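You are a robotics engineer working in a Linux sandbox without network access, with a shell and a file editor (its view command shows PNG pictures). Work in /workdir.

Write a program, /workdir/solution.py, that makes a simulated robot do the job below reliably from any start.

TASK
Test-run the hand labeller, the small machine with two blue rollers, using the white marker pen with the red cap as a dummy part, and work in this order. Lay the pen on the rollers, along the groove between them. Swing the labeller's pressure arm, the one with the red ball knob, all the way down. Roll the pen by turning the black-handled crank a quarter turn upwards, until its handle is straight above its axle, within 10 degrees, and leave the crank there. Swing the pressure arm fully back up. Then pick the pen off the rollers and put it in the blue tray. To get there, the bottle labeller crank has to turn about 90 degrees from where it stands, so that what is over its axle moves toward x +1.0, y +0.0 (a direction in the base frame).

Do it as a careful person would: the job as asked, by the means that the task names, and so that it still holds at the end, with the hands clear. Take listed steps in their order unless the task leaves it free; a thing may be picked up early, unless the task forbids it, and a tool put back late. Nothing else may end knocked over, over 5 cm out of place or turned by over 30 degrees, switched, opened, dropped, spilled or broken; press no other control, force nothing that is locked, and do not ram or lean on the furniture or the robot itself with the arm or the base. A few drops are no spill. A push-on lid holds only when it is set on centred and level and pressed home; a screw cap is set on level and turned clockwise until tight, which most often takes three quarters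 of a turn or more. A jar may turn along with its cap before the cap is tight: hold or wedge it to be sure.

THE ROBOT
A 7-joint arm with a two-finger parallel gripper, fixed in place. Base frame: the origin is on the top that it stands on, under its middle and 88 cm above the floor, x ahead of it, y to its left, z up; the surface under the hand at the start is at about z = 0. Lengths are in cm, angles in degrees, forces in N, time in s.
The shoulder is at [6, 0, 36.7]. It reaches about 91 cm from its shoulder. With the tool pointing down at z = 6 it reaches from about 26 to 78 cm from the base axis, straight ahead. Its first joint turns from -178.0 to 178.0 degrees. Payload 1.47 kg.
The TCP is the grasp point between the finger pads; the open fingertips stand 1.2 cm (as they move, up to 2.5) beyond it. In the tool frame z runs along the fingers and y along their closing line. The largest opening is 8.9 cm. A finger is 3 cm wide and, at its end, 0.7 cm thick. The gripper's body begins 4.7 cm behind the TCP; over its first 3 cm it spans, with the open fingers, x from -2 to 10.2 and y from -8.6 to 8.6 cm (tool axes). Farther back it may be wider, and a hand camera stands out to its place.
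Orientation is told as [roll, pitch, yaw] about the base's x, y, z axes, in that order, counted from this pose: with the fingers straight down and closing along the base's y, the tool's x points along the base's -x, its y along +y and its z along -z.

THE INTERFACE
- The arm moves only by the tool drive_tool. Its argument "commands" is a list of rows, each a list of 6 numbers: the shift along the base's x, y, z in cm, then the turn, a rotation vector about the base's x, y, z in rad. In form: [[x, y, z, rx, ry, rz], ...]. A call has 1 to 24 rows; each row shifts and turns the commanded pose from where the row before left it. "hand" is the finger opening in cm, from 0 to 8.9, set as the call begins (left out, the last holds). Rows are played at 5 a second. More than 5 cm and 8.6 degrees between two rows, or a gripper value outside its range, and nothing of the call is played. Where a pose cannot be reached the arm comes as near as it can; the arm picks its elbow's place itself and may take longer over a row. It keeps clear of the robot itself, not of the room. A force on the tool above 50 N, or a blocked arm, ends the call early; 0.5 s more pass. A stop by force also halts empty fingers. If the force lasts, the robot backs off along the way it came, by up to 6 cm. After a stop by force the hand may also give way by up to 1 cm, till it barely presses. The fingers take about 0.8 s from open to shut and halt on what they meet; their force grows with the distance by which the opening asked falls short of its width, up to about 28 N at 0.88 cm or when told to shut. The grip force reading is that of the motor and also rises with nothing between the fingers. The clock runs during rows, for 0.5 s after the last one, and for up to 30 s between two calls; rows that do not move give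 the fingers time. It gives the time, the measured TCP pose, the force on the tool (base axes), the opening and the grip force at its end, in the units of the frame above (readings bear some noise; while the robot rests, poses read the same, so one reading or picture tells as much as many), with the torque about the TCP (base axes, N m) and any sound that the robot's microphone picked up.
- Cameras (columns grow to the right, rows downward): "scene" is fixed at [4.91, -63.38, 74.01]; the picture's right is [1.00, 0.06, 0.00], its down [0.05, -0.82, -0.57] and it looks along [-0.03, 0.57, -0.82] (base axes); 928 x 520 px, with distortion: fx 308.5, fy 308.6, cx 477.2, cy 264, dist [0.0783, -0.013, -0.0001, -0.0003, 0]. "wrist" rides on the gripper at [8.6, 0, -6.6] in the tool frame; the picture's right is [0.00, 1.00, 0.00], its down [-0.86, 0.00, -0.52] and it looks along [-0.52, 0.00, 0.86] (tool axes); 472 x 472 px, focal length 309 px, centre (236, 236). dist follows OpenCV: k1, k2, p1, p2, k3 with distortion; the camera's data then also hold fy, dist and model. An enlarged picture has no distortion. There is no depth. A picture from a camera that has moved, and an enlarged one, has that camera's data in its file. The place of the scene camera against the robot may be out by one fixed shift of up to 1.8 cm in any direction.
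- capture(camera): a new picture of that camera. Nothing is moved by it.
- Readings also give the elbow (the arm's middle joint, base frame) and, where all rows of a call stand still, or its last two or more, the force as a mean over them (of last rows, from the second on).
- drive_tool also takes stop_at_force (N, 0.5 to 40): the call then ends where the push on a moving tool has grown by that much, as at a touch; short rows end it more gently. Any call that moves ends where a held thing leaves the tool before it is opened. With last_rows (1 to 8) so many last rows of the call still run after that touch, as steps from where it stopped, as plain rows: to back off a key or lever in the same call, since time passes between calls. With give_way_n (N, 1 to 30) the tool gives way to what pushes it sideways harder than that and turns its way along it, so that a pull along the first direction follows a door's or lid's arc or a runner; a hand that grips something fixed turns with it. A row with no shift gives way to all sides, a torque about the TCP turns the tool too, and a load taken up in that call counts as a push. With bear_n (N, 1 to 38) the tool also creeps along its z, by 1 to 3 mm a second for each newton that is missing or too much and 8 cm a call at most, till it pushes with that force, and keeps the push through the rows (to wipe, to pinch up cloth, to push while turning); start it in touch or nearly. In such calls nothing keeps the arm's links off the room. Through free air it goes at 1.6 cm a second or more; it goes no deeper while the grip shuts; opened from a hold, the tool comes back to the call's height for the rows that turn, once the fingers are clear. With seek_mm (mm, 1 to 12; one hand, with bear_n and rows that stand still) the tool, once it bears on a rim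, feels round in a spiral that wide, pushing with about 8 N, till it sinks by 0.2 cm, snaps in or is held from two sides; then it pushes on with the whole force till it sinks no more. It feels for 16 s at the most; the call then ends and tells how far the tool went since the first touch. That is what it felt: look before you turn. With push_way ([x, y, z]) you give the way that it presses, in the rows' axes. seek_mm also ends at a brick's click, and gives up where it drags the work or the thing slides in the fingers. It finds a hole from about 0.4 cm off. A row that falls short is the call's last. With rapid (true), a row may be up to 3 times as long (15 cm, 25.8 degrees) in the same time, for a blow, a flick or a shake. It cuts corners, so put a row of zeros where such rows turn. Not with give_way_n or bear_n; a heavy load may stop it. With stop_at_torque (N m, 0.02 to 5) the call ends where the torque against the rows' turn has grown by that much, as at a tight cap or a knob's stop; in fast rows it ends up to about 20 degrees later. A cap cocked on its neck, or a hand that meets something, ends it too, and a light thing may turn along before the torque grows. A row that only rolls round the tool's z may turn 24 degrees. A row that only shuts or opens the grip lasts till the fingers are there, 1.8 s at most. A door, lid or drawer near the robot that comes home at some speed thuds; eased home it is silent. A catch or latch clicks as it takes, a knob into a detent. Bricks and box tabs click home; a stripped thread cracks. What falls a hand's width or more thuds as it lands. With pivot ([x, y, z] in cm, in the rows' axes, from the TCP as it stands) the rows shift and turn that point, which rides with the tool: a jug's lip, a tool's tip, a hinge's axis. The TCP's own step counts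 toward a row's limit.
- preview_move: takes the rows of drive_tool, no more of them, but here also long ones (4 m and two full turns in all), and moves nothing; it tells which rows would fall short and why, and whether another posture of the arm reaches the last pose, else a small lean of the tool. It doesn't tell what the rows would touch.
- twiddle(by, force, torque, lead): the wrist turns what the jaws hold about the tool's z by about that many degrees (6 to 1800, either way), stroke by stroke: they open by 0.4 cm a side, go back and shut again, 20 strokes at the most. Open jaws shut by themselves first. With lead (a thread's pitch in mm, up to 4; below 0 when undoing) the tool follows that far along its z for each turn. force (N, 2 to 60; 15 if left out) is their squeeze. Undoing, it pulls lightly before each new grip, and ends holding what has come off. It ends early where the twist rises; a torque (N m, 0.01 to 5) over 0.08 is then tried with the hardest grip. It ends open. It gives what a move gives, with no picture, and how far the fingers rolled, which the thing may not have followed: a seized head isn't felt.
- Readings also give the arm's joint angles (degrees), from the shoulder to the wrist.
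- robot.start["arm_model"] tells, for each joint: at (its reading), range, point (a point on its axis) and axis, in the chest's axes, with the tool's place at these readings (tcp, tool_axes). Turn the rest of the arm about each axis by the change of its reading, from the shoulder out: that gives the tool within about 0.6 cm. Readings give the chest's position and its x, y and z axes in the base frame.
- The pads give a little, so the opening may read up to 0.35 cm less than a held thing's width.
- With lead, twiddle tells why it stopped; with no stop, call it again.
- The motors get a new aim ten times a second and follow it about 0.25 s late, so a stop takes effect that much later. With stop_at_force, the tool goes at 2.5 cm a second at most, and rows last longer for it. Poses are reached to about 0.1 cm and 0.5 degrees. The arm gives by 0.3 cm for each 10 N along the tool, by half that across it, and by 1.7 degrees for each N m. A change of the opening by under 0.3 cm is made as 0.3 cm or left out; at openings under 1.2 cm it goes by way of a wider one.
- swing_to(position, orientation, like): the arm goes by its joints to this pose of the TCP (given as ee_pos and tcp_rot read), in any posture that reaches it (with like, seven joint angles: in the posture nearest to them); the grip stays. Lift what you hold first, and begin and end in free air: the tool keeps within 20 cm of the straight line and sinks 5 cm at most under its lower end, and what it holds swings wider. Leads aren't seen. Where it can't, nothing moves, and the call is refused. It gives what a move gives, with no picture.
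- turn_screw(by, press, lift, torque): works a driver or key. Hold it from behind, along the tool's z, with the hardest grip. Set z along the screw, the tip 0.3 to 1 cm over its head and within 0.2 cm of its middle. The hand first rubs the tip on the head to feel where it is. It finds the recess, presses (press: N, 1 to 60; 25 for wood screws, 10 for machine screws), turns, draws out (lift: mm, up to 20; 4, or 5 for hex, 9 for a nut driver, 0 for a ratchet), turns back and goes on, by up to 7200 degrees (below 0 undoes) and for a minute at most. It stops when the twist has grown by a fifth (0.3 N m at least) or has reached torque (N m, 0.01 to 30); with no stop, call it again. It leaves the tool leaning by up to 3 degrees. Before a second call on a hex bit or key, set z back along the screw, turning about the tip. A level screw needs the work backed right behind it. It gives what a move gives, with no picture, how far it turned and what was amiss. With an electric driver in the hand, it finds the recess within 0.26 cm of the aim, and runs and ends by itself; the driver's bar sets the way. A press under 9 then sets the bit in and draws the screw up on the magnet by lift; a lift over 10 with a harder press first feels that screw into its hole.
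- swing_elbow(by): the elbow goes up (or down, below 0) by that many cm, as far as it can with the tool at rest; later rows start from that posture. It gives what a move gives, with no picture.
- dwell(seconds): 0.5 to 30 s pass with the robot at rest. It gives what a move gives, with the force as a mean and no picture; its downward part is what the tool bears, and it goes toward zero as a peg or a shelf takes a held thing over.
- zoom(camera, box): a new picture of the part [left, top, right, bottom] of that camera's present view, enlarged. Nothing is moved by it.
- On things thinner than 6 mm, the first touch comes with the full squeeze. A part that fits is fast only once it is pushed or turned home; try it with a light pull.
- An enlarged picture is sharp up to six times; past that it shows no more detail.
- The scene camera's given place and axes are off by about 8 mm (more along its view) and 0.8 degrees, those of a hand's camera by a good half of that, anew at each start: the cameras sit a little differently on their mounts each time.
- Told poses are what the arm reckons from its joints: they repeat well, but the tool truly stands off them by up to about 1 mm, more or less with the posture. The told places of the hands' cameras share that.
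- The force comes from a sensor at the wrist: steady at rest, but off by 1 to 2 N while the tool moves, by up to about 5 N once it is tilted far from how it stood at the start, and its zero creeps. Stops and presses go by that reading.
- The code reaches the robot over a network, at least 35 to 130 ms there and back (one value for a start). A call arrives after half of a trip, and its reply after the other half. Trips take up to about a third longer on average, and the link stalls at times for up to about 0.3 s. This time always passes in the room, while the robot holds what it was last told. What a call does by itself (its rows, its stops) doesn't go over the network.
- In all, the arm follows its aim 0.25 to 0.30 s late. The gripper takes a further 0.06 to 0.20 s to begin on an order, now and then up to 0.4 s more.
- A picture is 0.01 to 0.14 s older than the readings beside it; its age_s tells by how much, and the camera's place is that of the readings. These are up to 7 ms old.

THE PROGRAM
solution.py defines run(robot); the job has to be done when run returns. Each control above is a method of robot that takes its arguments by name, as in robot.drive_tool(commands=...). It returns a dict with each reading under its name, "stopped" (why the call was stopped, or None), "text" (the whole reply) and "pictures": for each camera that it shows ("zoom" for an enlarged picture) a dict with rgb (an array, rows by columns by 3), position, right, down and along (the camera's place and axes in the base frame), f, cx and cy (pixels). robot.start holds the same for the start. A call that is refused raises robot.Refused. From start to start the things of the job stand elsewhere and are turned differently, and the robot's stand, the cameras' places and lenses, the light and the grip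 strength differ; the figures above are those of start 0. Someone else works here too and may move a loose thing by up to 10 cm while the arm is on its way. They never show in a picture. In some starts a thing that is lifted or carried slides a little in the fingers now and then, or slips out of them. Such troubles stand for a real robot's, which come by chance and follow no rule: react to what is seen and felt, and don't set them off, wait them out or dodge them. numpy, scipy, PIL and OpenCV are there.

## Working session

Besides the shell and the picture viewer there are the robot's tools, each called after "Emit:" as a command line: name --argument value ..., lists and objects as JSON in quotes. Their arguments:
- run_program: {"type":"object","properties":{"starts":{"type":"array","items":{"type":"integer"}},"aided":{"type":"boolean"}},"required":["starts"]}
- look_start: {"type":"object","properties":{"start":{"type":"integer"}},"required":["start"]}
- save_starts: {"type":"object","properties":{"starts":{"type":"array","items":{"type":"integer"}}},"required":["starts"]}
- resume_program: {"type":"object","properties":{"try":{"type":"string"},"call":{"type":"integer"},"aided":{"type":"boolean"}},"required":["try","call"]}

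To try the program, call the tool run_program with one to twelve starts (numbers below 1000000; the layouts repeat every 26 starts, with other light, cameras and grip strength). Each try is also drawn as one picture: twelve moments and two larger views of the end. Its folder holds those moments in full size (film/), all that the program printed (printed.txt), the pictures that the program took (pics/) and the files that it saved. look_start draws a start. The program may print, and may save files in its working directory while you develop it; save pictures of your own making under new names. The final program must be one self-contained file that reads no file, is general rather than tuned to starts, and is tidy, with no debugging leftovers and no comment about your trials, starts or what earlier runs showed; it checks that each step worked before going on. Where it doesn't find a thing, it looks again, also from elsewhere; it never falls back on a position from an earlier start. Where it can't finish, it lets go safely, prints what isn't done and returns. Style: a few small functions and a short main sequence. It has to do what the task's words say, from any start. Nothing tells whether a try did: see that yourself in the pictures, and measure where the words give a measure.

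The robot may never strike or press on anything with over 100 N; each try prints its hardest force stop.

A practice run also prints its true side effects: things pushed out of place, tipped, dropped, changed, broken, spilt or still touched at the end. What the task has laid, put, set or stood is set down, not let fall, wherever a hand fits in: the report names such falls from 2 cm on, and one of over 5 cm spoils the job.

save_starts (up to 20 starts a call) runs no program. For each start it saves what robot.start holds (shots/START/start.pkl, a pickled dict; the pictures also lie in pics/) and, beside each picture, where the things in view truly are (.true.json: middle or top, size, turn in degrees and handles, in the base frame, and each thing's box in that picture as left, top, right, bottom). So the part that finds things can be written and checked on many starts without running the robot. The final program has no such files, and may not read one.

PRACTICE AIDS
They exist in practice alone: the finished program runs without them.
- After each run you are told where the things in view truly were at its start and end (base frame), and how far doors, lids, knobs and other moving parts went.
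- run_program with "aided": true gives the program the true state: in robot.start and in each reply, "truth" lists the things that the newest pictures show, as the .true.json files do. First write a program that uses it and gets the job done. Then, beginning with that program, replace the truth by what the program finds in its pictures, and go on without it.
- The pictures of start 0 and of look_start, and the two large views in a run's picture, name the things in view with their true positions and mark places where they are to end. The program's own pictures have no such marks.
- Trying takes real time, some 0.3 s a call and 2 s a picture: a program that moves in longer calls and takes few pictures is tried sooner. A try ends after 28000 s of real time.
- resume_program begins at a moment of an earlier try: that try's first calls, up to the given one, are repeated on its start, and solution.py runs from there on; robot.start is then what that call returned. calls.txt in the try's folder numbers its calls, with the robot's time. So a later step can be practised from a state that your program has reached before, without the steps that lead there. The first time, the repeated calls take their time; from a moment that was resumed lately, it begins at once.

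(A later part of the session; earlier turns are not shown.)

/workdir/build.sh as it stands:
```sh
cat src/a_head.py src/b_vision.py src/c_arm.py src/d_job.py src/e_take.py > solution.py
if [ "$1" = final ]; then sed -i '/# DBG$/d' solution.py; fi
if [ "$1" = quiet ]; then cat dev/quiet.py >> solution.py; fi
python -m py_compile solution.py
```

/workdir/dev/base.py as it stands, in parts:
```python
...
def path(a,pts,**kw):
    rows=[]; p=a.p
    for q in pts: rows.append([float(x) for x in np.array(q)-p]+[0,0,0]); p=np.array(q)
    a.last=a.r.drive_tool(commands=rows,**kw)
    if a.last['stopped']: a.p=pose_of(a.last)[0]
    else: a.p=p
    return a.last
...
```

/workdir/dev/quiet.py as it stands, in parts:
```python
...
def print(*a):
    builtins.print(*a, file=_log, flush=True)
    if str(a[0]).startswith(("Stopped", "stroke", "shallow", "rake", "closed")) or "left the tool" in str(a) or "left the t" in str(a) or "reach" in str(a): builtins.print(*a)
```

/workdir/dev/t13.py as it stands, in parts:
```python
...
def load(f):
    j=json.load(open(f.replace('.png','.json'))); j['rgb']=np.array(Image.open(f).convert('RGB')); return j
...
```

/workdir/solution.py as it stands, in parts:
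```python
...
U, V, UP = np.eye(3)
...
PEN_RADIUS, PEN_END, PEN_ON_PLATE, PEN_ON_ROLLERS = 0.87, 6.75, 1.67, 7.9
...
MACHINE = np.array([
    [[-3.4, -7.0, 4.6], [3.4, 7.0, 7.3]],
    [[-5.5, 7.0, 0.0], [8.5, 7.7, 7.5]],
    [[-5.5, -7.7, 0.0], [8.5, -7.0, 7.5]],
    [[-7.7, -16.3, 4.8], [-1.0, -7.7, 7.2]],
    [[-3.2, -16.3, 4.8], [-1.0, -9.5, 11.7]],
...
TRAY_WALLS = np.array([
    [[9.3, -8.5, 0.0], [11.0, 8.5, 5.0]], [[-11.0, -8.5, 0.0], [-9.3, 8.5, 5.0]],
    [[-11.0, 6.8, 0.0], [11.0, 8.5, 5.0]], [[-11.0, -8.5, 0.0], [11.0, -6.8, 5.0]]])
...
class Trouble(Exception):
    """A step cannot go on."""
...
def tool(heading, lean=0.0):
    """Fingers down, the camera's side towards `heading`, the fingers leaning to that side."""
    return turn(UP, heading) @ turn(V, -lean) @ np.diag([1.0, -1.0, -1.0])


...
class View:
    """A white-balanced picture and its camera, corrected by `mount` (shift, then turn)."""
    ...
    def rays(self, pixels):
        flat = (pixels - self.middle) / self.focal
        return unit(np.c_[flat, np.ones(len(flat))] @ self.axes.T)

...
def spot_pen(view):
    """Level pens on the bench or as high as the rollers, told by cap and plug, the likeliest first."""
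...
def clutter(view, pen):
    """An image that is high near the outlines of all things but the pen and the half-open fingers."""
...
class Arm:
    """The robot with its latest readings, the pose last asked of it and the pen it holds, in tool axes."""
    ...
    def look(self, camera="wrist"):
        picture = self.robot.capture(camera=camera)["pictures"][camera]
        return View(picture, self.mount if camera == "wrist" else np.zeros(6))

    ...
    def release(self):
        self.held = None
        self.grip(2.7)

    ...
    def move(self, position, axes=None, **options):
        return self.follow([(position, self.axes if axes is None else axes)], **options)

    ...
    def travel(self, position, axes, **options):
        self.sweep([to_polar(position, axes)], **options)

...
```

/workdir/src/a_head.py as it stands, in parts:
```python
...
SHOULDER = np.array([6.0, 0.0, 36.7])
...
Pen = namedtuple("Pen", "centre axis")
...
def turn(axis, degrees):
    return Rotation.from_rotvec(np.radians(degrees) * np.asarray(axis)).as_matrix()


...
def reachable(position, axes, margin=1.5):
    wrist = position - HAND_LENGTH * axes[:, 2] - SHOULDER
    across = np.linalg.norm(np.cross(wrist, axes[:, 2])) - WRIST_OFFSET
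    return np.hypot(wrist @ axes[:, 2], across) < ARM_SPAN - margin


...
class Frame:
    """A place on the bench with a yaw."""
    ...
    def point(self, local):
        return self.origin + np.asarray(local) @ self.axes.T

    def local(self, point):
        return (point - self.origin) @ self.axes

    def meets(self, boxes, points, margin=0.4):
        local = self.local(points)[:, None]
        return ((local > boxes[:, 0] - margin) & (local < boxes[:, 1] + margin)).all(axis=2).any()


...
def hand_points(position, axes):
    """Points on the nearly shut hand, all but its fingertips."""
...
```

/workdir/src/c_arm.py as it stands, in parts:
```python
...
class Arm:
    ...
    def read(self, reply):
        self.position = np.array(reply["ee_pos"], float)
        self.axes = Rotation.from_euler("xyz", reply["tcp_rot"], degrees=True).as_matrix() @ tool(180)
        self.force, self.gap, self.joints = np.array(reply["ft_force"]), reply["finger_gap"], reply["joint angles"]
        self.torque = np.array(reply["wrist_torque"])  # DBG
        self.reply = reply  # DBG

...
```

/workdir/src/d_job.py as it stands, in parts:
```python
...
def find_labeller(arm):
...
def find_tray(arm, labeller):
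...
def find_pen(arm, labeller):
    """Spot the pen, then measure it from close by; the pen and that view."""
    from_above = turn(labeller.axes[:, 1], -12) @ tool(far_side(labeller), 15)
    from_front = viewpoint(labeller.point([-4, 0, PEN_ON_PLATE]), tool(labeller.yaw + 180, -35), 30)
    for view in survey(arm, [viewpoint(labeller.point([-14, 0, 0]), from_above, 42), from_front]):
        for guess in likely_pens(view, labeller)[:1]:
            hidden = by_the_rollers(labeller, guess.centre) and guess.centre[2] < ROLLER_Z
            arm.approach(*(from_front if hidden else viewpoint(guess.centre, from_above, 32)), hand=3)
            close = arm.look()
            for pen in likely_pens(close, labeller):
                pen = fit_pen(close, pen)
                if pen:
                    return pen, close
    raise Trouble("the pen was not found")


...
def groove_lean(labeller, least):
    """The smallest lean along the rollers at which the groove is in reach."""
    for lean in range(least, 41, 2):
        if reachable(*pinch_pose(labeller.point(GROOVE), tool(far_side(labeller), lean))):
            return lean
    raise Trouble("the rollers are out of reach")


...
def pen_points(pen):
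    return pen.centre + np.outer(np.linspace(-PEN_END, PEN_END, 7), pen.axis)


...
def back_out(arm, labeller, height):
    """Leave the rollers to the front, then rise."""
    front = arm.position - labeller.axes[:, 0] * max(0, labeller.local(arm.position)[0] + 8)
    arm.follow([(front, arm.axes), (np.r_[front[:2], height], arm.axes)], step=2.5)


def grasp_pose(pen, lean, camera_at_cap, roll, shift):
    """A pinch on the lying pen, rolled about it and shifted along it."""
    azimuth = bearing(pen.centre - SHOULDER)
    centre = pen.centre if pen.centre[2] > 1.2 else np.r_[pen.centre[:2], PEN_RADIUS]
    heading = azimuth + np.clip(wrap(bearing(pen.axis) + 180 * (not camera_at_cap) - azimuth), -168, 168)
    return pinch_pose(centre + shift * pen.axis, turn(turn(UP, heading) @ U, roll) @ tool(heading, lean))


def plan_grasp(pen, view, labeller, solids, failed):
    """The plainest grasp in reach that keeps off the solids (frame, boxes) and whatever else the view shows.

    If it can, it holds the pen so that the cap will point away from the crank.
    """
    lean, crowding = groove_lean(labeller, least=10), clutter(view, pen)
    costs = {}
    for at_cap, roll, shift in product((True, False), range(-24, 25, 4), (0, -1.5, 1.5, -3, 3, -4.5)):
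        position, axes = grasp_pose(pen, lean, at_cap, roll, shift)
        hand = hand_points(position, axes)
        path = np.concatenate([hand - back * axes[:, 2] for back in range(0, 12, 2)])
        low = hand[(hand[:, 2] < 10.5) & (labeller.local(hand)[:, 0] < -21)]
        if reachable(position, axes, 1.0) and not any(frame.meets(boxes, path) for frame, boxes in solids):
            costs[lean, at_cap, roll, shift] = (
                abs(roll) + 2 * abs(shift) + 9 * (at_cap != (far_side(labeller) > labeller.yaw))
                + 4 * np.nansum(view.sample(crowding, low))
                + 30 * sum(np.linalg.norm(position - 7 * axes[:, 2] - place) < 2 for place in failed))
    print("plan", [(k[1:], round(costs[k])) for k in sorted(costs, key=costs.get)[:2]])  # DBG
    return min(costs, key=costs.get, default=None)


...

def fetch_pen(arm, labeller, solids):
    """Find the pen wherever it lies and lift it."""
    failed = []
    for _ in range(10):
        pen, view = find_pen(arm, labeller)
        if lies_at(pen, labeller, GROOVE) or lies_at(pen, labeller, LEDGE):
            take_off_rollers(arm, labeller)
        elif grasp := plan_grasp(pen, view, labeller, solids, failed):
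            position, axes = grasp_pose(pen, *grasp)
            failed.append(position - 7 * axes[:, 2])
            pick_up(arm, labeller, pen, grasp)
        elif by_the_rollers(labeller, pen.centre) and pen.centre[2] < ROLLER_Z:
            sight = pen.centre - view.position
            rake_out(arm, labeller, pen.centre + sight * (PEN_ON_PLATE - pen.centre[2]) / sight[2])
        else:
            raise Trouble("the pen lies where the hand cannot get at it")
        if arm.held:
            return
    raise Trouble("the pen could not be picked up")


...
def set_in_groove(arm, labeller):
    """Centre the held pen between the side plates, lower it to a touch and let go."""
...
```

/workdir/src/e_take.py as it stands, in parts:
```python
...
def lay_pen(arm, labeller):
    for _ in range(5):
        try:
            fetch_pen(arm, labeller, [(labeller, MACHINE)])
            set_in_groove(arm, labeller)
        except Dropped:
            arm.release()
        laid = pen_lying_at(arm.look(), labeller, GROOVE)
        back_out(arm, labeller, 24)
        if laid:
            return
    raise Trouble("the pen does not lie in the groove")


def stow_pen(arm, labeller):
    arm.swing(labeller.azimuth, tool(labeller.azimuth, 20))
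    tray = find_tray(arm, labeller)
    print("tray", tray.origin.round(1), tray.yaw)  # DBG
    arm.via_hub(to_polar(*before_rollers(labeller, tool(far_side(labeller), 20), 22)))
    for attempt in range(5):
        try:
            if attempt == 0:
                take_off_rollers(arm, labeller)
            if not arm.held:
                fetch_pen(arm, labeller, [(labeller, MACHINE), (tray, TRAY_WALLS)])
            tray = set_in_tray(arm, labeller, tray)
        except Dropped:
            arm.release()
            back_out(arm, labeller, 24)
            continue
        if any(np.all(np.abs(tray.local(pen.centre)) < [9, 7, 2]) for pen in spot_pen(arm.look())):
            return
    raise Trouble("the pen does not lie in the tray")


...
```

View /workdir/dev/m/f1009.png

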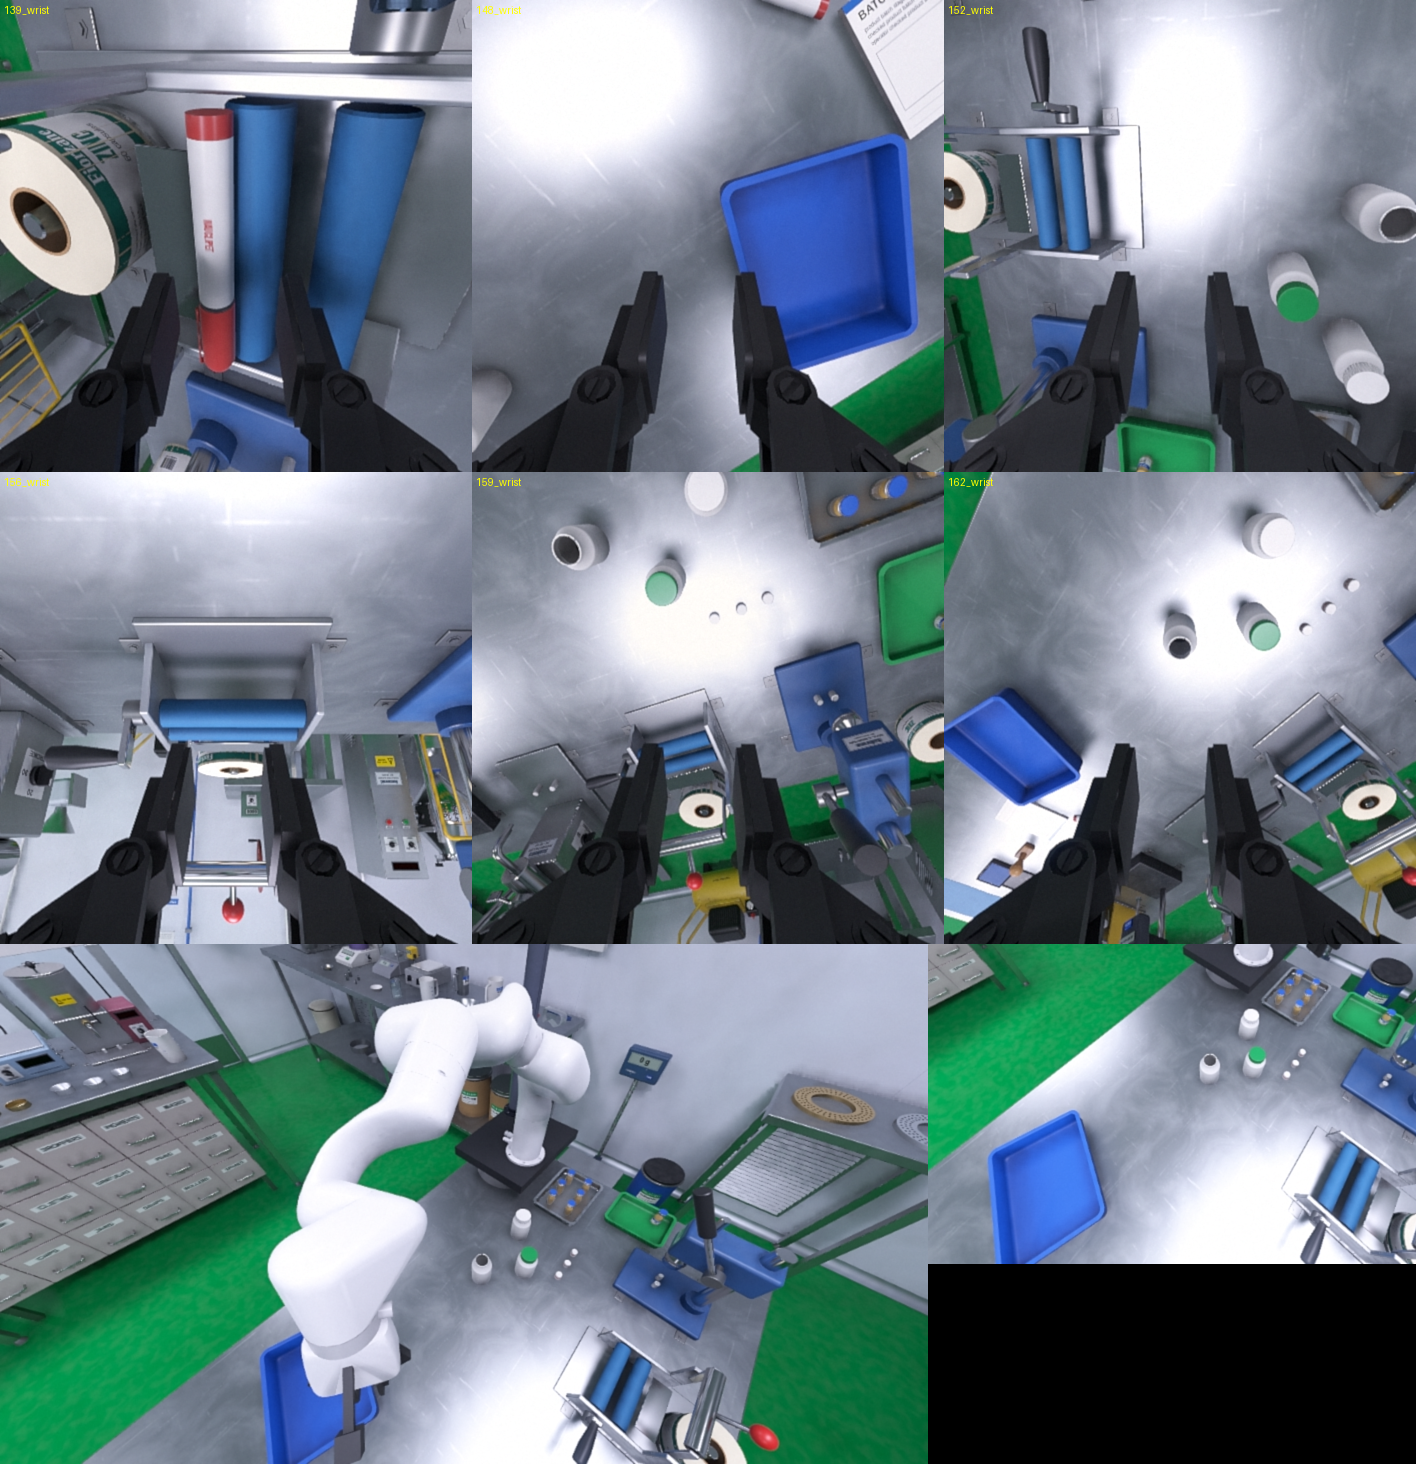

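```bash
cd /workdir && python - <<'E'
import json, numpy as np
from PIL import Image
import solution as S
d='runs/079_start1009/pics/'
def view(n):
    j=json.load(open(d+n+'.json')); j['rgb']=np.array(Image.open(d+n+'.png').convert('RGB')); return j
j=view('148_wrist'); print({k:v for k,v in j.items() if k!='rgb'})
v=S.View(j)
for px in [(348,10),(310,2)]:
    r=v.rays(np.array([px],float))[0]
    p=v.position+r*(0.9-v.position[2])/r[2]; print(p, np.hypot(*(p-S.SHOULDER)[:2]))
import glob,os
for f in sorted(glob.glob(d+'*.png')):
    n=os.path.basename(f)[:-4]
    if int(n[:3])>=148:
        j=view(n)
        if 'dist' in j: j['dist']=np.array(j['dist'])
        print(n,[(np.round(p.centre,1),np.round(p.axis,2)) for p in S.spot_pen(S.View(j))])
E
cat dev/quiet.py; grep -n "DBG" src/*.py | cut -c1-220
```

```text
{'position': [29.95, -73.57, 32.43], 'right': [-0.5789, -0.8075, 0.1136], 'down': [-0.7551, 0.5835, 0.2989], 'along': [-0.3076, 0.0872, -0.9475], 'f': 308.7, 'cx': 236.0, 'cy': 236.0, 'age_s': 0.041}
[ 30.87584595 -91.32852072   0.9       ] 94.65572570139399
[ 33.35691303 -88.67340888   0.9       ] 92.79748990633408
148_wrist []
149_scene []
152_wrist []
156_wrist []
159_wrist []
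160_scene []
162_wrist []
163_scene []
165_wrist []
166_scene []
168_wrist [(array([ 35. , -86.7,   0.9]), array([0.77, 0.64, 0.  ])), (array([ 29.8, -78.1,   7.9]), array([0.77, 0.64, 0.  ]))]
169_scene []
171_wrist []
172_scene []
174_wrist []
175_scene []
177_wrist []
178_scene []
180_wrist []
181_scene []
184_wrist []
185_scene []
187_wrist [(array([ 35.9, -88. ,   0.9]), array([0.72, 0.69, 0.  ])), (array([ 34.1, -82.2,   7.9]), array([0.72, 0.69, 0.  ]))]
188_scene []
190_wrist []
191_scene []
194_wrist []
195_scene []
198_wrist []
199_scene []
201_wrist []
202_scene []
204_wrist []
205_scene []
207_wrist []
208_scene []
import builtins
_log = open("log.txt", "w")
def print(*a):
    builtins.print(*a, file=_log, flush=True)
    if str(a[0]).startswith(("Stopped", "stroke", "shallow", "rake", "closed")) or "left the tool" in str(a) or "left the t" in str(a) or "reach" in str(a): builtins.print(*a)
src/b_vision.py:101:    print("labeller scores", [round(float(s), 2) for s, _ in found])  # DBG
src/b_vision.py:114:    print("tray scores", [round(float(s), 2) for s, _ in found])  # DBG
src/b_vision.py:128:    print("pen scores", [(round(float(s), 2), float(p.centre[2])) for s, p in found if s > 1])  # DBG
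src/b_vision.py:177:    print("fit labeller", moved(x).origin.round(2), round(moved(x).yaw, 2), x[3:].round(2), round(share, 2))  # DBG
src/b_vision.py:198:    if share > 0.5: print("fit", moved(x).centre.round(1), round(share, 2))  # DBG
src/b_vision.py:222:    print("lever", angles[votes.argmax()], round((votes / girth).max(), 2))  # DBG
src/b_vision.py:238:    print("crank", angles[best], contrast[best].round(2))  # DBG
src/c_arm.py:15:        self.torque = np.array(reply["wrist_torque"])  # DBG
src/c_arm.py:16:        self.reply = reply  # DBG
src/c_arm.py:59:                print("   stop:", (reply["stopped"] or "")[:45] or reply["text"][:300], self.position, self.force)  # DBG
src/c_arm.py:79:        print("swing from", self.joints, self.position)  # DBG
src/c_arm.py:87:                print("  swing", reply["time"], self.joints, reply["stopped"])  # DBG
src/c_arm.py:100:            before = self.joints[:3]  # DBG
src/c_arm.py:103:            print("elbow", before, self.joints[:3])  # DBG
src/c_arm.py:107:            print("unwind", self.joints)  # DBG
src/d_job.py:24:        print("view", arm.reply["joint angles"], arm.reply["elbow"])  # DBG
src/d_job.py:124:    print("in hand", arm.held.centre.round(2), arm.held.axis.round(3))  # DBG
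src/d_job.py:168:    print("plan", [(k[1:], round(costs[k])) for k in sorted(costs, key=costs.get)[:2]])  # DBG
src/d_job.py:186:            print("grasp", (arm.position - position).round(2), arm.gap, arm.force)  # DBG
src/d_job.py:224:            print("ledge", labeller.local(arm.corner()).round(2), (arm.force @ labeller.axes).round(1))  # DBG
src/d_job.py:227:                print("closed", arm.gap, (arm.force @ labeller.axes).round(1))  # DBG
src/d_job.py:230:            print("shallow", arm.gap)  # DBG
src/d_job.py:235:            print("stroke")  # DBG
src/d_job.py:249:    print(arm.joints)  # DBG
src/d_job.py:251:    print("rake", round(u, 2), ((arm.position - over_pen) @ axes).round(2))  # DBG
src/d_job.py:253:    print("rake", ((arm.position - over_pen) @ axes).round(2), arm.force @ axes)  # DBG
src/d_job.py:292:        print("held", labeller.local(pen.centre).round(2), (pen.axis @ labeller.axes).round(3))  # DBG
src/d_job.py:295:        print("touch", labeller.local(arm.position - offset).round(2), arm.corner()[2].round(2), arm.force, arm.torque)  # DBG
src/d_job.py:326:            print("tray plan", slope, new_spin, roll, x, y)  # DBG
src/d_job.py:337:        print("tray seen", [(t.origin - tray.origin).round(1) for t in seen])  # DBG
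src/d_job.py:344:            print("tray touch", (arm.position - position).round(2), arm.force)  # DBG
src/e_take.py:37:        print("  leg", round(short(), 1), round(lag, 1), arm.gap, (arm.force @ labeller.axes).round(1), arm.joints)  # DBG
src/e_take.py:56:        print("knob grip", arm.gap, arm.force, arm.reply["finger_force"], arm.reply["joint angles"])  # DBG
src/e_take.py:85:        print("crank grip", arm.gap, arm.force)  # DBG
src/e_take.py:90:        print("crank lag", round(aim), round(lag(way), 1), arm.gap, (arm.force @ labeller.axes).round(1))  # DBG
src/e_take.py:116:    print("tray", tray.origin.round(1), tray.yaw)  # DBG
```

```bash
cd /workdir && python - <<'E'
import glob,re,os
for d in sorted(glob.glob('runs/0[4-7]*')):
    f=d+'/log.txt' if os.path.exists(d+'/log.txt') else d+'/printed.txt'
    if not os.path.exists(f): continue
    L=open(f).read().splitlines()
    for i,l in enumerate(L):
        if 'stop:' in l and ('left the t' in l or 'held' in l):
            nxt=[m for m in L[i+1:i+40] if m.startswith('fit ') and 'labeller' not in m][:1]
            stage='stow' if any('swing the pressure arm up' in m for m in L[:i]) else 'lay'
            print(d[5:],stage,re.sub(r'.*?\[','[',l,1)[:40],nxt)
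E
grep -n "def \|step=" src/d_job.py | sed -n 1,200p | grep -n "travel\|step=" | head -50
```

```text
040_start1 lay [ 70.84 -40.06  23.13] [ 2.3 -1.3 -1.9] ['fit pen [ 56.92 -39.92   6.51] [0.003 1.    0.031] 0.82']
041_start19 lay [72.14 15.55 25.28] [ 1.  -0.1  1.3] []
041_start19 lay [71.46 14.93 25.04] [ 0.7 -0.7  1.1] []
041_start19 lay [71.06 14.57 24.77] [ 0.8 -0.1  1.2] []
041_start2 lay [41.75 47.03 13.51] [ 0.2 -0.1  0.2] ['fit pen [42.13 46.02  1.33] [-0.695 -0.718 -0.031] 0.96']
041_start2 lay [40.56 47.29 13.58] [ 0.2 -0.1  0. ] ['fit pen [45.91 44.02  0.94] [-0.94  -0.339  0.033] 1.0']
045_start2 lay [40.03 58.05 11.82] [ 0.1 -0.3  0. ] []
049_start1 lay [ 58.1  -39.8   11.78] [-0.5 -0.4 -0.2] []
049_start1 lay [ 58.15 -39.79  11.61] [ 0.3  0.2 -0.1] []
049_start1 lay [ 58.13 -39.71  11.63] [-0.8  0.   0.3] []
049_start1 lay [ 58.06 -39.72  11.69] [-0.6 -0.5  0. ] []
058_start19 lay [66.13  9.6  12.58] [0.7 0.2 0.2] ['fit pen [67.25 10.85  6.79] [-0.889  0.459 -0.004] 0.58']
060_start19 lay [61.15  7.82 11.08] [ 0.9 -0.4  1.3] ['fit pen [64.85  8.49  1.59] [-0.963  0.271  0.006] 0.83']
060_start19 lay [68.6  12.   12.01] [ 0.3  0.3 -0.2] ['fit pen [58.15  3.38  0.93] [-0.62   0.784  0.019] 0.99']
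061_start34 lay [61.19 15.36  9.47] [ 0.  -0.4  0. ] ['fit [62.2 14.3  0.7] 0.86']
061_start45 stow [63.07  6.4  16.93] [ 0.1 -0.3 -0.2] ['fit [59.6  1.9  0.4] 0.87']
061_start46 lay [ 69.7  -42.45  24.11] [ 5.6 -5.9 -1. ] ['fit [ 58.5 -40.2   7.6] 0.53']
061_start46 lay [ 69.86 -41.79  22.92] [-1.4 -2.8 -0.2] ['fit [ 58.5 -40.2   7.6] 0.53']
063_start3 lay [ 69.79 -41.78  22.98] [ 0.5 -0.9 -1.1] ['fit [ 57.1 -39.9   6.5] 0.79']
063_start4 lay [ 70.02 -41.88  22.47] [-2.1 -1.6  1.3] ['fit [ 57.1 -39.9   6.3] 0.79']
063_start6 stow [ 56.99 -40.04  11.33] [ 0.3  0.  -0.3] ['fit [ 56.9 -40.1   7.6] 0.87']
063_start6 stow [ 32.31 -56.2   17.97] [ 0.3  0.3 -0.1] ['fit [ 37.6 -54.5   0.7] 0.94']
063_start7 lay [ 70.01 -41.76  22.42] [-1.1 -1.9  1. ] ['fit [ 56.9 -39.9   6.5] 0.7']
063_start9 lay [ 70.16 -42.07  22.72] [-3.3 -2.2  0.4] ['fit [ 57.9 -40.1   7.3] 0.52']
071_start46 lay [ 69.13 -41.96  23.22] [-0.1 -2.5 -0.3] []
072_start102 lay [68.38 61.99 23.64] [-0.9 -1.1  0.4] []
077_start1002 lay [ 42.8  -45.78  13.64] [-0.2 -0.2  0.1] ['fit [ 42.2 -44.5   1.1] 0.95']
077_start1002 lay [ 42.64 -44.36  10.06] [ 0.1 -0.1  0. ] ['fit [ 43.8 -44.6   1.4] 0.72']
077_start988 lay [ 46.54 -41.58  13.5 ] [ 0.1 -0.3 -0.3] ['fit [ 43.8 -40.8   0.8] 0.96']
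077_start990 lay [46.74 43.59 12.85] [-0.2  0.  -0.4] ['fit [46.4 43.7  0.7] 0.95']
18:140:    arm.follow([(front, arm.axes), (np.r_[front[:2], height], arm.axes)], step=2.5)
22:182:        if not arm.move(position - back * axes[:, 2], axes, step=0.5, stop_at_force=5):
23:188:                arm.move(arm.position + labeller.axes @ [-7, 0, 0.7], step=1)
24:189:            arm.move(arm.position + max(3, 11.5 - pen.centre[2]) * unit(UP - axes[:, 2]), step=2)
27:207:    arm.move(*tips_pose(labeller, -0.85, 8.4, 5, opening / 2), step=1, hand=opening)
28:211:    arm.follow([tips_pose(labeller, *place, opening / 2) for place in path], step=0.3, pressing=True)
30:219:        arm.move(*above, step=2, hand=4)
31:223:            arm.move(*tips_pose(labeller, 2.55, height, 17), step=0.3, degrees=1, stop_at_force=6)
32:228:                arm.move(*tips_pose(labeller, 1.2, 9.6, 17), step=0.7)
34:250:    arm.move(over_pen, step=0.5, stop_at_force=4)
35:252:    arm.move(arm.position - 1.3 * upward, step=0.2, stop_at_force=4)
36:256:    arm.follow([(start, axes), (end, axes), (end - 4 * inward + 7 * UP, axes)], step=1.2)
39:287:    arm.move(*pinch_pose(labeller.point([0, 0, 10]), axes), step=1)
40:293:        arm.move(labeller.point([0, nudge, 8.9]) + offset, levelling @ arm.axes, step=0.7, degrees=3)
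41:294:        arm.move(labeller.point([0, nudge, 6.6]) + offset, step=0.2, stop_at_force=3.5)
42:298:            arm.move(arm.position + 2 * UP, step=1)
43:300:        arm.move(arm.position + 1.5 * UP, step=1)
47:342:            arm.move(position + 1.5 * UP, axes, step=2)
48:343:            arm.move(position - 1.0 * UP, axes, step=0.25, stop_at_force=3.5)
49:347:                arm.move(*leaned_out(axes, position + 16 * UP, np.zeros(3)), step=2)
50:349:            arm.move(position + 16 * UP, step=2)<stdin>:10: DeprecationWarning: 'count' is passed as positional argument
```

```bash
cd /workdir && cat > dev/t14.py <<'E'
import sys; sys.path.insert(0,'.')
import numpy as np, solution as S
from itertools import product
lab=S.Frame(57,-40,0)
base=S.groove_lean(lab,10); print('lean',base)
def ok(pen,leans,solids):
    for lean in leans:
        for at_cap,roll,shift in product((True,False),range(-24,25,4),(0,-1.5,1.5,-3,3,-4.5)):
            p,a=S.grasp_pose(pen,lean,at_cap,roll,shift)
            if not S.reachable(p,a,1.0): continue
            hand=S.hand_points(p,a); path=np.concatenate([hand-b*a[:,2] for b in range(0,12,2)])
            if not any(f.meets(b,path) for f,b in solids): return True
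    return False
for r in (72,76,79,82,85,88):
    row=[]
    for leans in ([base],[base,base+12,base+24]):
        n=0
        for yaw in range(0,360,15):
            pen=S.Pen(S.SHOULDER*[1,1,0]+S.turn(S.UP,-75)@[r,0,0.9],S.turn(S.UP,yaw)@S.U)
            n+=ok(pen,leans,[(lab,S.MACHINE)])
        row.append(n)
    print(r,row,'of 24')
rng=np.random.default_rng(0)
for r in (70,75,79):
    row=[0,0]
    for k in range(30):
        tray=S.Frame(*(S.SHOULDER[:2]+(S.turn(S.UP,-85)@[r,0,0])[:2]),rng.uniform(0,180))
        while True:
            pen=S.Pen(tray.point([*rng.uniform(-1,1,2)*[8,6],1.25]),S.turn(S.UP,rng.uniform(0,360))@S.U)
            if np.all(np.abs(tray.local(S.pen_points(pen))[:,:2])<[8.6,6.1]): break
        for i,leans in enumerate(([base],[base,base+12,base+24])):
            row[i]+=ok(pen,leans,[(lab,S.MACHINE),(tray,S.TRAY_WALLS)])
    print('in tray at',r,row,'of 30')
E
python dev/t14.py
```

```text
lean 10
72 [24, 24] of 24
76 [24, 24] of 24
79 [23, 24] of 24
82 [8, 18] of 24
85 [0, 14] of 24
88 [0, 4] of 24
in tray at 70 [29, 29] of 30
in tray at 75 [27, 27] of 30
in tray at 79 [16, 22] of 30
```

```bash
cd /workdir && cp solution.py dev/v_079.py && python - <<'E'
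from dev.sub import sub
sub('src/d_job.py',
('def plan_grasp(pen, view, labeller, solids, failed):','def plan_grasp(pen, view, labeller, solids, leans, failed):'),
('''    lean, crowding = groove_lean(labeller, least=10), clutter(view, pen)
    costs = {}
    for at_cap, roll, shift in product((True, False), range(-24, 25, 4), (0, -1.5, 1.5, -3, 3, -4.5)):''',
'''    crowding, costs = clutter(view, pen), {}
    for lean, at_cap, roll, shift in product(leans, (True, False), range(-24, 25, 4), (0, -1.5, 1.5, -3, 3, -4.5)):'''),
('abs(roll) + 2 * abs(shift) + 9 *','2 * lean + abs(roll) + 2 * abs(shift) + 9 *'),
('''def fetch_pen(arm, labeller, solids):
    """Find the pen wherever it lies and lift it."""''','''def fetch_pen(arm, labeller, solids, leans):
    """Find the pen wherever it lies and lift it, with the hand at one of those leans along it."""'''),
('plan_grasp(pen, view, labeller, solids, failed):\n            position','plan_grasp(pen, view, labeller, solids, leans, failed):\n            position'),
('raise Trouble("the pen was not found")','raise Trouble("the pen was not found within reach")'))
sub('src/e_take.py',
('''            fetch_pen(arm, labeller, [(labeller, MACHINE)])
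            set_in_groove(arm, labeller)
        except Dropped:
''','''            fetch_pen(arm, labeller, [(labeller, MACHINE)], [groove_lean(labeller, least=10)])
            set_in_groove(arm, labeller)
        except Dropped:
            print("The pen has slipped; fetching it again.")
'''),
('fetch_pen(arm, labeller, [(labeller, MACHINE), (tray, TRAY_WALLS)])','fetch_pen(arm, labeller, [(labeller, MACHINE), (tray, TRAY_WALLS)], [10, 22, 34])'),
('''        except Dropped:
            arm.release()
            back_out(arm, labeller, 24)
''','''        except Dropped:
            print("The pen has slipped; fetching it again.")
            arm.release()
            back_out(arm, labeller, 24)
'''))
E
cat > dev/far.py <<'E'

def run(robot):
    arm = Arm(robot)
    labeller = find_labeller(arm)
    tray = find_tray(arm, labeller)
    fetch_pen(arm, labeller, [(labeller, MACHINE)], [10])
    k = int(abs(robot.start["ee_pos"][0]) * 100) % 6
    azimuth, radius, spin = -67, [82, 83, 84][k % 3], [0, 30, -30, 50, -50, 15][k]
    axes = tool(azimuth + spin, 38)
    axes = turn(turn(UP, azimuth + spin) @ U, -np.sign(spin) * 12) @ axes
    centre, axis = arm.held
    target = SHOULDER * [1, 1, 0] + turn(UP, azimuth) @ [radius, 0, PEN_RADIUS + PEN_END * abs(axes[2] @ axis)]
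    position = target - axes @ centre
    builtins.print("harness", k, target.round(1), reachable(position, axes, 0.5))
    arm.move(arm.position + 6 * UP)
    with suppress(OutOfReach):
        arm.travel(position + 8 * UP - 4 * axes[:, 2], axes)
        arm.move(position + 0.3 * UP, step=1)
    arm.release()
    arm.move(arm.position - 10 * axes[:, 2] + 5 * UP)
    builtins.print("harness: pen left at", [p.centre.round(1) for p in spot_pen(arm.look())][:1])
    try:
        stow_pen(arm, labeller)
        builtins.print("stowed")
    except Trouble as trouble:
        builtins.print("Stopped", trouble)
E
sh build.sh quiet && cat dev/far.py >> solution.py && python -m py_compile solution.py && awk 'length>120' src/*.py | grep -v DBG; git diff --stat 2>/dev/null | tail -1
```

```text
(no output)
```

Emit:
run_program --starts '[6,9,12,15,20,23]'

```text
start 6: the program ran to its end; ended at 183 s after 108 calls; force stops 0; side effects: none; picture: runs/080_start6/film.png
truly, at the start (base frame, cm): marker pen middle [32.7, -45.6, 0.9], turned 70.0 degrees; bottle labeller rollers top [57.0, -40.0, 6.7], turned -90.0 degrees; bottle labeller pressure arm middle [64.2, -40.0, 20.6], turned to -0.0 degrees (shut 0.0, open 85.0); bottle labeller crank middle [54.0, -43.8, 6.0], turned to 90.0 degrees (shut 0.0, open 360.0); catch tray middle [4.2, -66.0, 2.5], turned 35.0 degrees; bottle cap middle [20.0, -21.0, 9.3], turned 155.0 degrees; bottle cap middle [28.0, -30.0, 9.3], turned -61.0 degrees; pill bottle middle [20.0, -39.0, 4.9], turned -40.0 degrees; pill bottle middle [20.0, -21.0, 4.9], turned 155.0 degrees; pill bottle middle [28.0, -30.0, 4.9], turned -61.0 degrees
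truly, at the end (base frame, cm): marker pen middle [3.9, -66.2, 1.4], turned 28.0 degrees; bottle labeller rollers top [57.0, -40.0, 6.7], turned -90.0 degrees; bottle labeller pressure arm middle [64.2, -40.0, 20.6], turned to -0.0 degrees (shut 0.0, open 85.0); bottle labeller crank middle [54.0, -43.8, 6.0], turned to 90.0 degrees (shut 0.0, open 360.0); catch tray middle [4.2, -66.2, 2.5], turned 34.0 degrees; pill bottle middle [20.0, -39.0, 4.9], turned -40.0 degrees; record pad middle [22.5, -99.0, 0.5], turned -87.0 degrees; bottle cap middle [28.0, -30.0, 9.3], turned -61.0 degrees; pill bottle middle [28.0, -30.0, 4.9], turned -61.0 degrees
truly, parts that move: bottle labeller pressure arm turns from 0 (shut) to 85 (open) degrees: -0 at the start, -0 to -0 on the way, -0 at the end; bottle labeller crank turns from 0 (shut) to 360 (open) degrees: 90 at the start, 90 to 90 on the way, 90 at the end; vial crimper lever turns from 0 (shut) to 70 (open) degrees: -0 at the start, -0 to -0 on the way, -0 at the end; vial crimper ram slides from 0 (shut) to 45 (open) mm: -0 at the start, -0 to -0 on the way, -0 at the end; bottle labeller idle roller turns from 0 (shut) to 360 (open) degrees: 0 at the start, 0 to 0 on the way, 0 at the end; syrup filler stroke dial turns from 0 (shut) to 180 (open) degrees: 90 at the start, 90 to 90 on the way, 90 at the end; thickness gauge plunger slides from 0 (shut) to 50 (open) mm: 49.9 at the start, 49.9 to 49.9 on the way, 49.9 at the end
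harness 4 [ 38.4 -76.4   4. ] False
harness: pen left at [array([ 38.2, -77.4,   0.9])]
   stop: stopped in row 24: the held thing left the to [  6.42 -51.2   40.08] [-0.6  0.  -0.1]
stowed

start 9: the program ran to its end; ended at 293 s after 163 calls; force stops 0; side effects: marker on the floor; picture: runs/080_start9/film.png
truly, at the start (base frame, cm): marker pen middle [30.4, -42.3, 0.9], turned -48.0 degrees; bottle labeller rollers top [57.0, -40.0, 6.7], turned -90.0 degrees; bottle labeller pressure arm middle [64.2, -40.0, 20.6], turned to -0.0 degrees (shut 0.0, open 85.0); bottle labeller crank middle [54.0, -43.8, 6.0], turned to 90.0 degrees (shut 0.0, open 360.0); catch tray middle [8.0, -72.6, 2.5], turned 135.0 degrees; pill bottle middle [20.0, -39.0, 4.9], turned -40.0 degrees
truly, at the end (base frame, cm): marker pen middle [-63.3, 39.0, -87.2], turned 127.0 degrees; bottle labeller rollers top [57.0, -40.0, 6.7], turned -90.0 degrees; bottle labeller pressure arm middle [64.2, -40.0, 20.6], turned to -0.0 degrees (shut 0.0, open 85.0); bottle labeller crank middle [54.0, -43.8, 6.0], turned to 90.0 degrees (shut 0.0, open 360.0); catch tray middle [8.0, -72.6, 2.5], turned 135.0 degrees
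truly, parts that move: bottle labeller pressure arm turns from 0 (shut) to 85 (open) degrees: -0 at the start, -0 to -0 on the way, -0 at the end; bottle labeller crank turns from 0 (shut) to 360 (open) degrees: 90 at the start, 90 to 90 on the way, 90 at the end; vial crimper lever turns from 0 (shut) to 70 (open) degrees: -0 at the start, -0 to -0 on the way, -0 at the end; vial crimper ram slides from 0 (shut) to 45 (open) mm: -0 at the start, -0 to -0 on the way, -0 at the end; bottle labeller idle roller turns from 0 (shut) to 360 (open) degrees: 0 at the start, 0 to 0 on the way, 0 at the end; syrup filler stroke dial turns from 0 (shut) to 180 (open) degrees: 90 at the start, 90 to 90 on the way, 90 at the end; thickness gauge data key slides from 0 (shut) to 3 (open) mm: -0 at the start, -0 to -0 on the way, -0 at the end; thickness gauge plunger slides from 0 (shut) to 50 (open) mm: 49.9 at the start, 49.9 to 49.9 on the way, 49.9 at the end
harness 5 [ 38.8 -77.3   3.9] True
harness: pen left at [array([ 39.5, -78.4,   0.9])]
   stop: stopped in row 15: the held thing left the to [  3.75 -34.93  45.03] [0.4 0.4 0.1]
   stop: time: 225.9
ee_pos: [6.6, 35.04, 45.06]
tcp_rot: [-0.2, 0.2, 113.8]
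ft_force: [0.6, 0.1, -0.1]
wrist_torque: [-0.01, 0.09, 0.01]
finger_gap: 2.67
finger_force: 0.0
joint angles: [-64.3, -101.8, 12.4, 106.6, 69.6, 166.8, 68.4]
elbow: [-5.9, 27.33, 35.71]
out of reach, approached as far as the arm can [ 6.6  35.04 45.06] [ 0.6  0.1 -0.1]
   stop: time: 226.8
ee_pos: [6.62, 35.34, 45.07]
tcp_rot: [-0.1, 0.1, 113.7]
ft_force: [0.0, 0.0, 0.0]
wrist_torque: [-0.01, -0.01, 0.0]
finger_gap: 2.67
finger_force: 0.0
joint angles: [-64.6, -101.7, 12.4, 106.3, 70.7, 167.0, 69.4]
elbow: [-5.69, 27.32, 35.78]
out of reach, approached as far as the arm ca [ 6.62 35.34 45.07] [0. 0. 0.]
Stopped the pen was not found within reach

start 12: the program ran to its end; ended at 160 s after 89 calls; force stops 0; side effects: none; picture: runs/080_start12/film.png
truly, at the start (base frame, cm): marker pen middle [41.9, -47.1, 0.9], turned 133.0 degrees; bottle labeller rollers top [57.0, -40.0, 6.7], turned -90.0 degrees; bottle labeller pressure arm middle [64.2, -40.0, 20.6], turned to -0.0 degrees (shut 0.0, open 85.0); bottle labeller crank middle [54.0, -43.8, 6.0], turned to 90.0 degrees (shut 0.0, open 360.0); catch tray middle [-0.7, -77.3, 2.5], turned 24.0 degrees; vial crimper lever middle [52.8, -17.4, 30.0], turned to -0.0 degrees (shut 0.0, open 70.0); vial crimper ram middle [54.5, -11.0, 16.6], slid to -0.0 (shut 0.0, open 4.5); bottle cap middle [28.0, -30.0, 9.3], turned -61.0 degrees
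truly, at the end (base frame, cm): marker pen middle [-0.6, -77.5, 1.3], turned 36.0 degrees; bottle labeller rollers top [57.0, -40.0, 6.7], turned -90.0 degrees; bottle labeller pressure arm middle [64.2, -40.0, 20.6], turned to -0.0 degrees (shut 0.0, open 85.0); bottle labeller crank middle [54.0, -43.8, 6.0], turned to 90.0 degrees (shut 0.0, open 360.0); catch tray middle [-0.7, -77.3, 2.5], turned 24.0 degrees; record pad middle [22.5, -99.0, 0.5], turned -87.0 degrees; pill bottle middle [20.0, -39.0, 4.9], turned -40.0 degrees; sample dish middle [38.0, -93.0, 0.7], turned -90.0 degrees
truly, parts that move: bottle labeller pressure arm turns from 0 (shut) to 85 (open) degrees: -0 at the start, -0 to -0 on the way, -0 at the end; bottle labeller crank turns from 0 (shut) to 360 (open) degrees: 90 at the start, 90 to 90 on the way, 90 at the end; vial crimper lever turns from 0 (shut) to 70 (open) degrees: -0 at the start, -0 to -0 on the way, -0 at the end; vial crimper ram slides from 0 (shut) to 45 (open) mm: -0 at the start, -0 to -0 on the way, -0 at the end; bottle labeller idle roller turns from 0 (shut) to 360 (open) degrees: 0 at the start, 0 to 0 on the way, 0 at the end; syrup filler stroke dial turns from 0 (shut) to 180 (open) degrees: 90 at the start, 90 to 90 on the way, 90 at the end; thickness gauge plunger slides from 0 (shut) to 50 (open) mm: 49.9 at the start, 49.9 to 49.9 on the way, 49.9 at the end; thickness gauge data key slides from 0 (shut) to 3 (open) mm: -0 at the start, -0 to -0 on the way, -0 at the end
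harness 5 [ 38.8 -77.3   4. ] True
harness: pen left at [array([ 39.6, -78.4,   0.9])]
stowed

start 15: the program ran to its end; ended at 406 s after 203 calls; force stops 0; side effects: marker is still touched; picture: runs/080_start15/film.png
truly, at the start (base frame, cm): marker pen middle [35.9, -42.8, 0.9], turned 102.0 degrees; bottle labeller rollers top [57.0, -40.0, 6.7], turned -90.0 degrees; bottle labeller pressure arm middle [64.2, -40.0, 20.6], turned to -0.0 degrees (shut 0.0, open 85.0); bottle labeller crank middle [54.0, -43.8, 6.0], turned to 90.0 degrees (shut 0.0, open 360.0); catch tray middle [2.6, -76.5, 2.5], turned 3.0 degrees; vial crimper lever middle [52.8, -17.4, 30.0], turned to -0.0 degrees (shut 0.0, open 70.0); vial crimper ram middle [54.5, -11.0, 16.6], slid to -0.0 (shut 0.0, open 4.5); bottle cap middle [28.0, -30.0, 9.3], turned -61.0 degrees; bottle cap middle [20.0, -21.0, 9.3], turned 155.0 degrees; desiccant canister middle [35.8, -16.5, 1.0], turned -107.0 degrees; desiccant canister middle [36.1, -20.9, 1.0], turned -162.0 degrees; uncrimped vial middle [27.3, -4.8, 3.2], turned -159.0 degrees
truly, at the end (base frame, cm): marker pen middle [1.7, -64.7, 36.4], turned 87.0 degrees; bottle labeller rollers top [57.0, -40.0, 6.7], turned -90.0 degrees; bottle labeller pressure arm middle [64.2, -40.0, 20.6], turned to -0.0 degrees (shut 0.0, open 85.0); bottle labeller crank middle [54.0, -43.8, 6.0], turned to 90.0 degrees (shut 0.0, open 360.0); catch tray middle [2.6, -76.5, 2.5], turned 3.0 degrees; pill bottle middle [20.0, -39.0, 4.9], turned -40.0 degrees
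truly, parts that move: bottle labeller pressure arm turns from 0 (shut) to 85 (open) degrees: -0 at the start, -0 to -0 on the way, -0 at the end; bottle labeller crank turns from 0 (shut) to 360 (open) degrees: 90 at the start, 90 to 90 on the way, 90 at the end; vial crimper lever turns from 0 (shut) to 70 (open) degrees: -0 at the start, -0 to -0 on the way, -0 at the end; vial crimper ram slides from 0 (shut) to 45 (open) mm: -0 at the start, -0 to -0 on the way, -0 at the end; bottle labeller idle roller turns from 0 (shut) to 360 (open) degrees: 0 at the start, 0 to 0 on the way, 0 at the end; syrup filler stroke dial turns from 0 (shut) to 180 (open) degrees: 90 at the start, 90 to 90 on the way, 90 at the end; thickness gauge plunger slides from 0 (shut) to 50 (open) mm: 49.9 at the start, 49.9 to 49.9 on the way, 49.9 at the end
harness 2 [ 38.8 -77.3   3.9] True
harness: pen left at [array([ 38.7, -78.4,   0.9])]
Stopped the tray was not found

start 20: the program ran to its end; ended at 251 s after 141 calls; force stops 0; side effects: marker is still touched; picture: runs/080_start20/film.png
truly, at the start (base frame, cm): marker pen middle [33.5, -43.2, 0.9], turned -26.0 degrees; bottle labeller rollers top [57.0, -40.0, 6.7], turned -90.0 degrees; bottle labeller pressure arm middle [64.2, -40.0, 20.6], turned to -0.0 degrees (shut 0.0, open 85.0); bottle labeller crank middle [54.0, -43.8, 6.0], turned to 90.0 degrees (shut 0.0, open 360.0); vial crimper lever middle [52.8, -17.4, 30.0], turned to -0.0 degrees (shut 0.0, open 70.0); vial crimper ram middle [54.5, -11.0, 16.6], slid to -0.0 (shut 0.0, open 4.5); bottle cap middle [28.0, -30.0, 9.3], turned -61.0 degrees; bottle cap middle [20.0, -21.0, 9.3], turned 155.0 degrees; desiccant canister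 middle [35.8, -16.5, 1.0], turned -107.0 degrees
truly, at the end (base frame, cm): marker pen middle [-6.4, 46.4, 42.9], turned -74.0 degrees; bottle labeller rollers top [57.0, -40.0, 6.7], turned -90.0 degrees; bottle labeller pressure arm middle [64.2, -40.0, 20.6], turned to -0.0 degrees (shut 0.0, open 85.0); bottle labeller crank middle [54.0, -43.8, 6.0], turned to 90.0 degrees (shut 0.0, open 360.0)
truly, parts that move: bottle labeller pressure arm turns from 0 (shut) to 85 (open) degrees: -0 at the start, -0 to -0 on the way, -0 at the end; bottle labeller crank turns from 0 (shut) to 360 (open) degrees: 90 at the start, 90 to 90 on the way, 90 at the end; vial crimper lever turns from 0 (shut) to 70 (open) degrees: -0 at the start, -0 to -0 on the way, -0 at the end; vial crimper ram slides from 0 (shut) to 45 (open) mm: -0 at the start, -0 to -0 on the way, -0 at the end; bottle labeller idle roller turns from 0 (shut) to 360 (open) degrees: 0 at the start, 0 to 0 on the way, 0 at the end; syrup filler stroke dial turns from 0 (shut) to 180 (open) degrees: 90 at the start, 90 to 90 on the way, 90 at the end; syrup filler lever turns from 0 (shut) to 60 (open) degrees: -0 at the start, -0 to -0 on the way, -0 at the end
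harness 0 [ 38.  -75.5   4.1] True
harness: pen left at [array([ 38.7, -76.4,   0.9])]
Stopped the tray was not found

start 23: the program ran to its end; ended at 521 s after 229 calls; force stops 0; side effects: marker is still touched; picture: runs/080_start23/film.png
truly, at the start (base frame, cm): marker pen middle [42.4, -46.3, 0.9], turned -102.0 degrees; bottle labeller rollers top [57.0, -40.0, 6.7], turned -90.0 degrees; bottle labeller pressure arm middle [64.2, -40.0, 20.6], turned to -0.0 degrees (shut 0.0, open 85.0); bottle labeller crank middle [54.0, -43.8, 6.0], turned to 90.0 degrees (shut 0.0, open 360.0); catch tray middle [3.8, -74.2, 2.5], turned 45.0 degrees; vial crimper lever middle [52.8, -17.4, 30.0], turned to -0.0 degrees (shut 0.0, open 70.0); vial crimper ram middle [54.5, -11.0, 16.6], slid to -0.0 (shut 0.0, open 4.5); bottle cap middle [28.0, -30.0, 9.3], turned -61.0 degrees; bottle cap middle [20.0, -21.0, 9.3], turned 155.0 degrees
truly, at the end (base frame, cm): marker pen middle [4.9, -66.4, 36.4], turned 89.0 degrees; catch tray middle [3.8, -74.2, 2.5], turned 45.0 degrees
truly, parts that move: bottle labeller pressure arm turns from 0 (shut) to 85 (open) degrees: -0 at the start, -0 to -0 on the way, -0 at the end; bottle labeller crank turns from 0 (shut) to 360 (open) degrees: 90 at the start, 90 to 90 on the way, 90 at the end; vial crimper lever turns from 0 (shut) to 70 (open) degrees: -0 at the start, -0 to -0 on the way, -0 at the end; vial crimper ram slides from 0 (shut) to 45 (open) mm: -0 at the start, -0 to -0 on the way, -0 at the end; bottle labeller idle roller turns from 0 (shut) to 360 (open) degrees: 0 at the start, 0 to 0 on the way, 0 at the end; syrup filler stroke dial turns from 0 (shut)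 to 180 (open) degrees: 90 at the start, 90 to 90 on the way, 90 at the end; thickness gauge data key slides from 0 (shut) to 3 (open) mm: -0 at the start, -0 to -0 on the way, -0 at the end; thickness gauge plunger slides from 0 (shut) to 50 (open) mm: 49.9 at the start, 49.9 to 49.9 on the way, 49.9 at the end
harness 3 [ 38.  -75.5   4. ] True
harness: pen left at [array([ 38.2, -76. ,   0.9])]
Stopped the tray was not found
```

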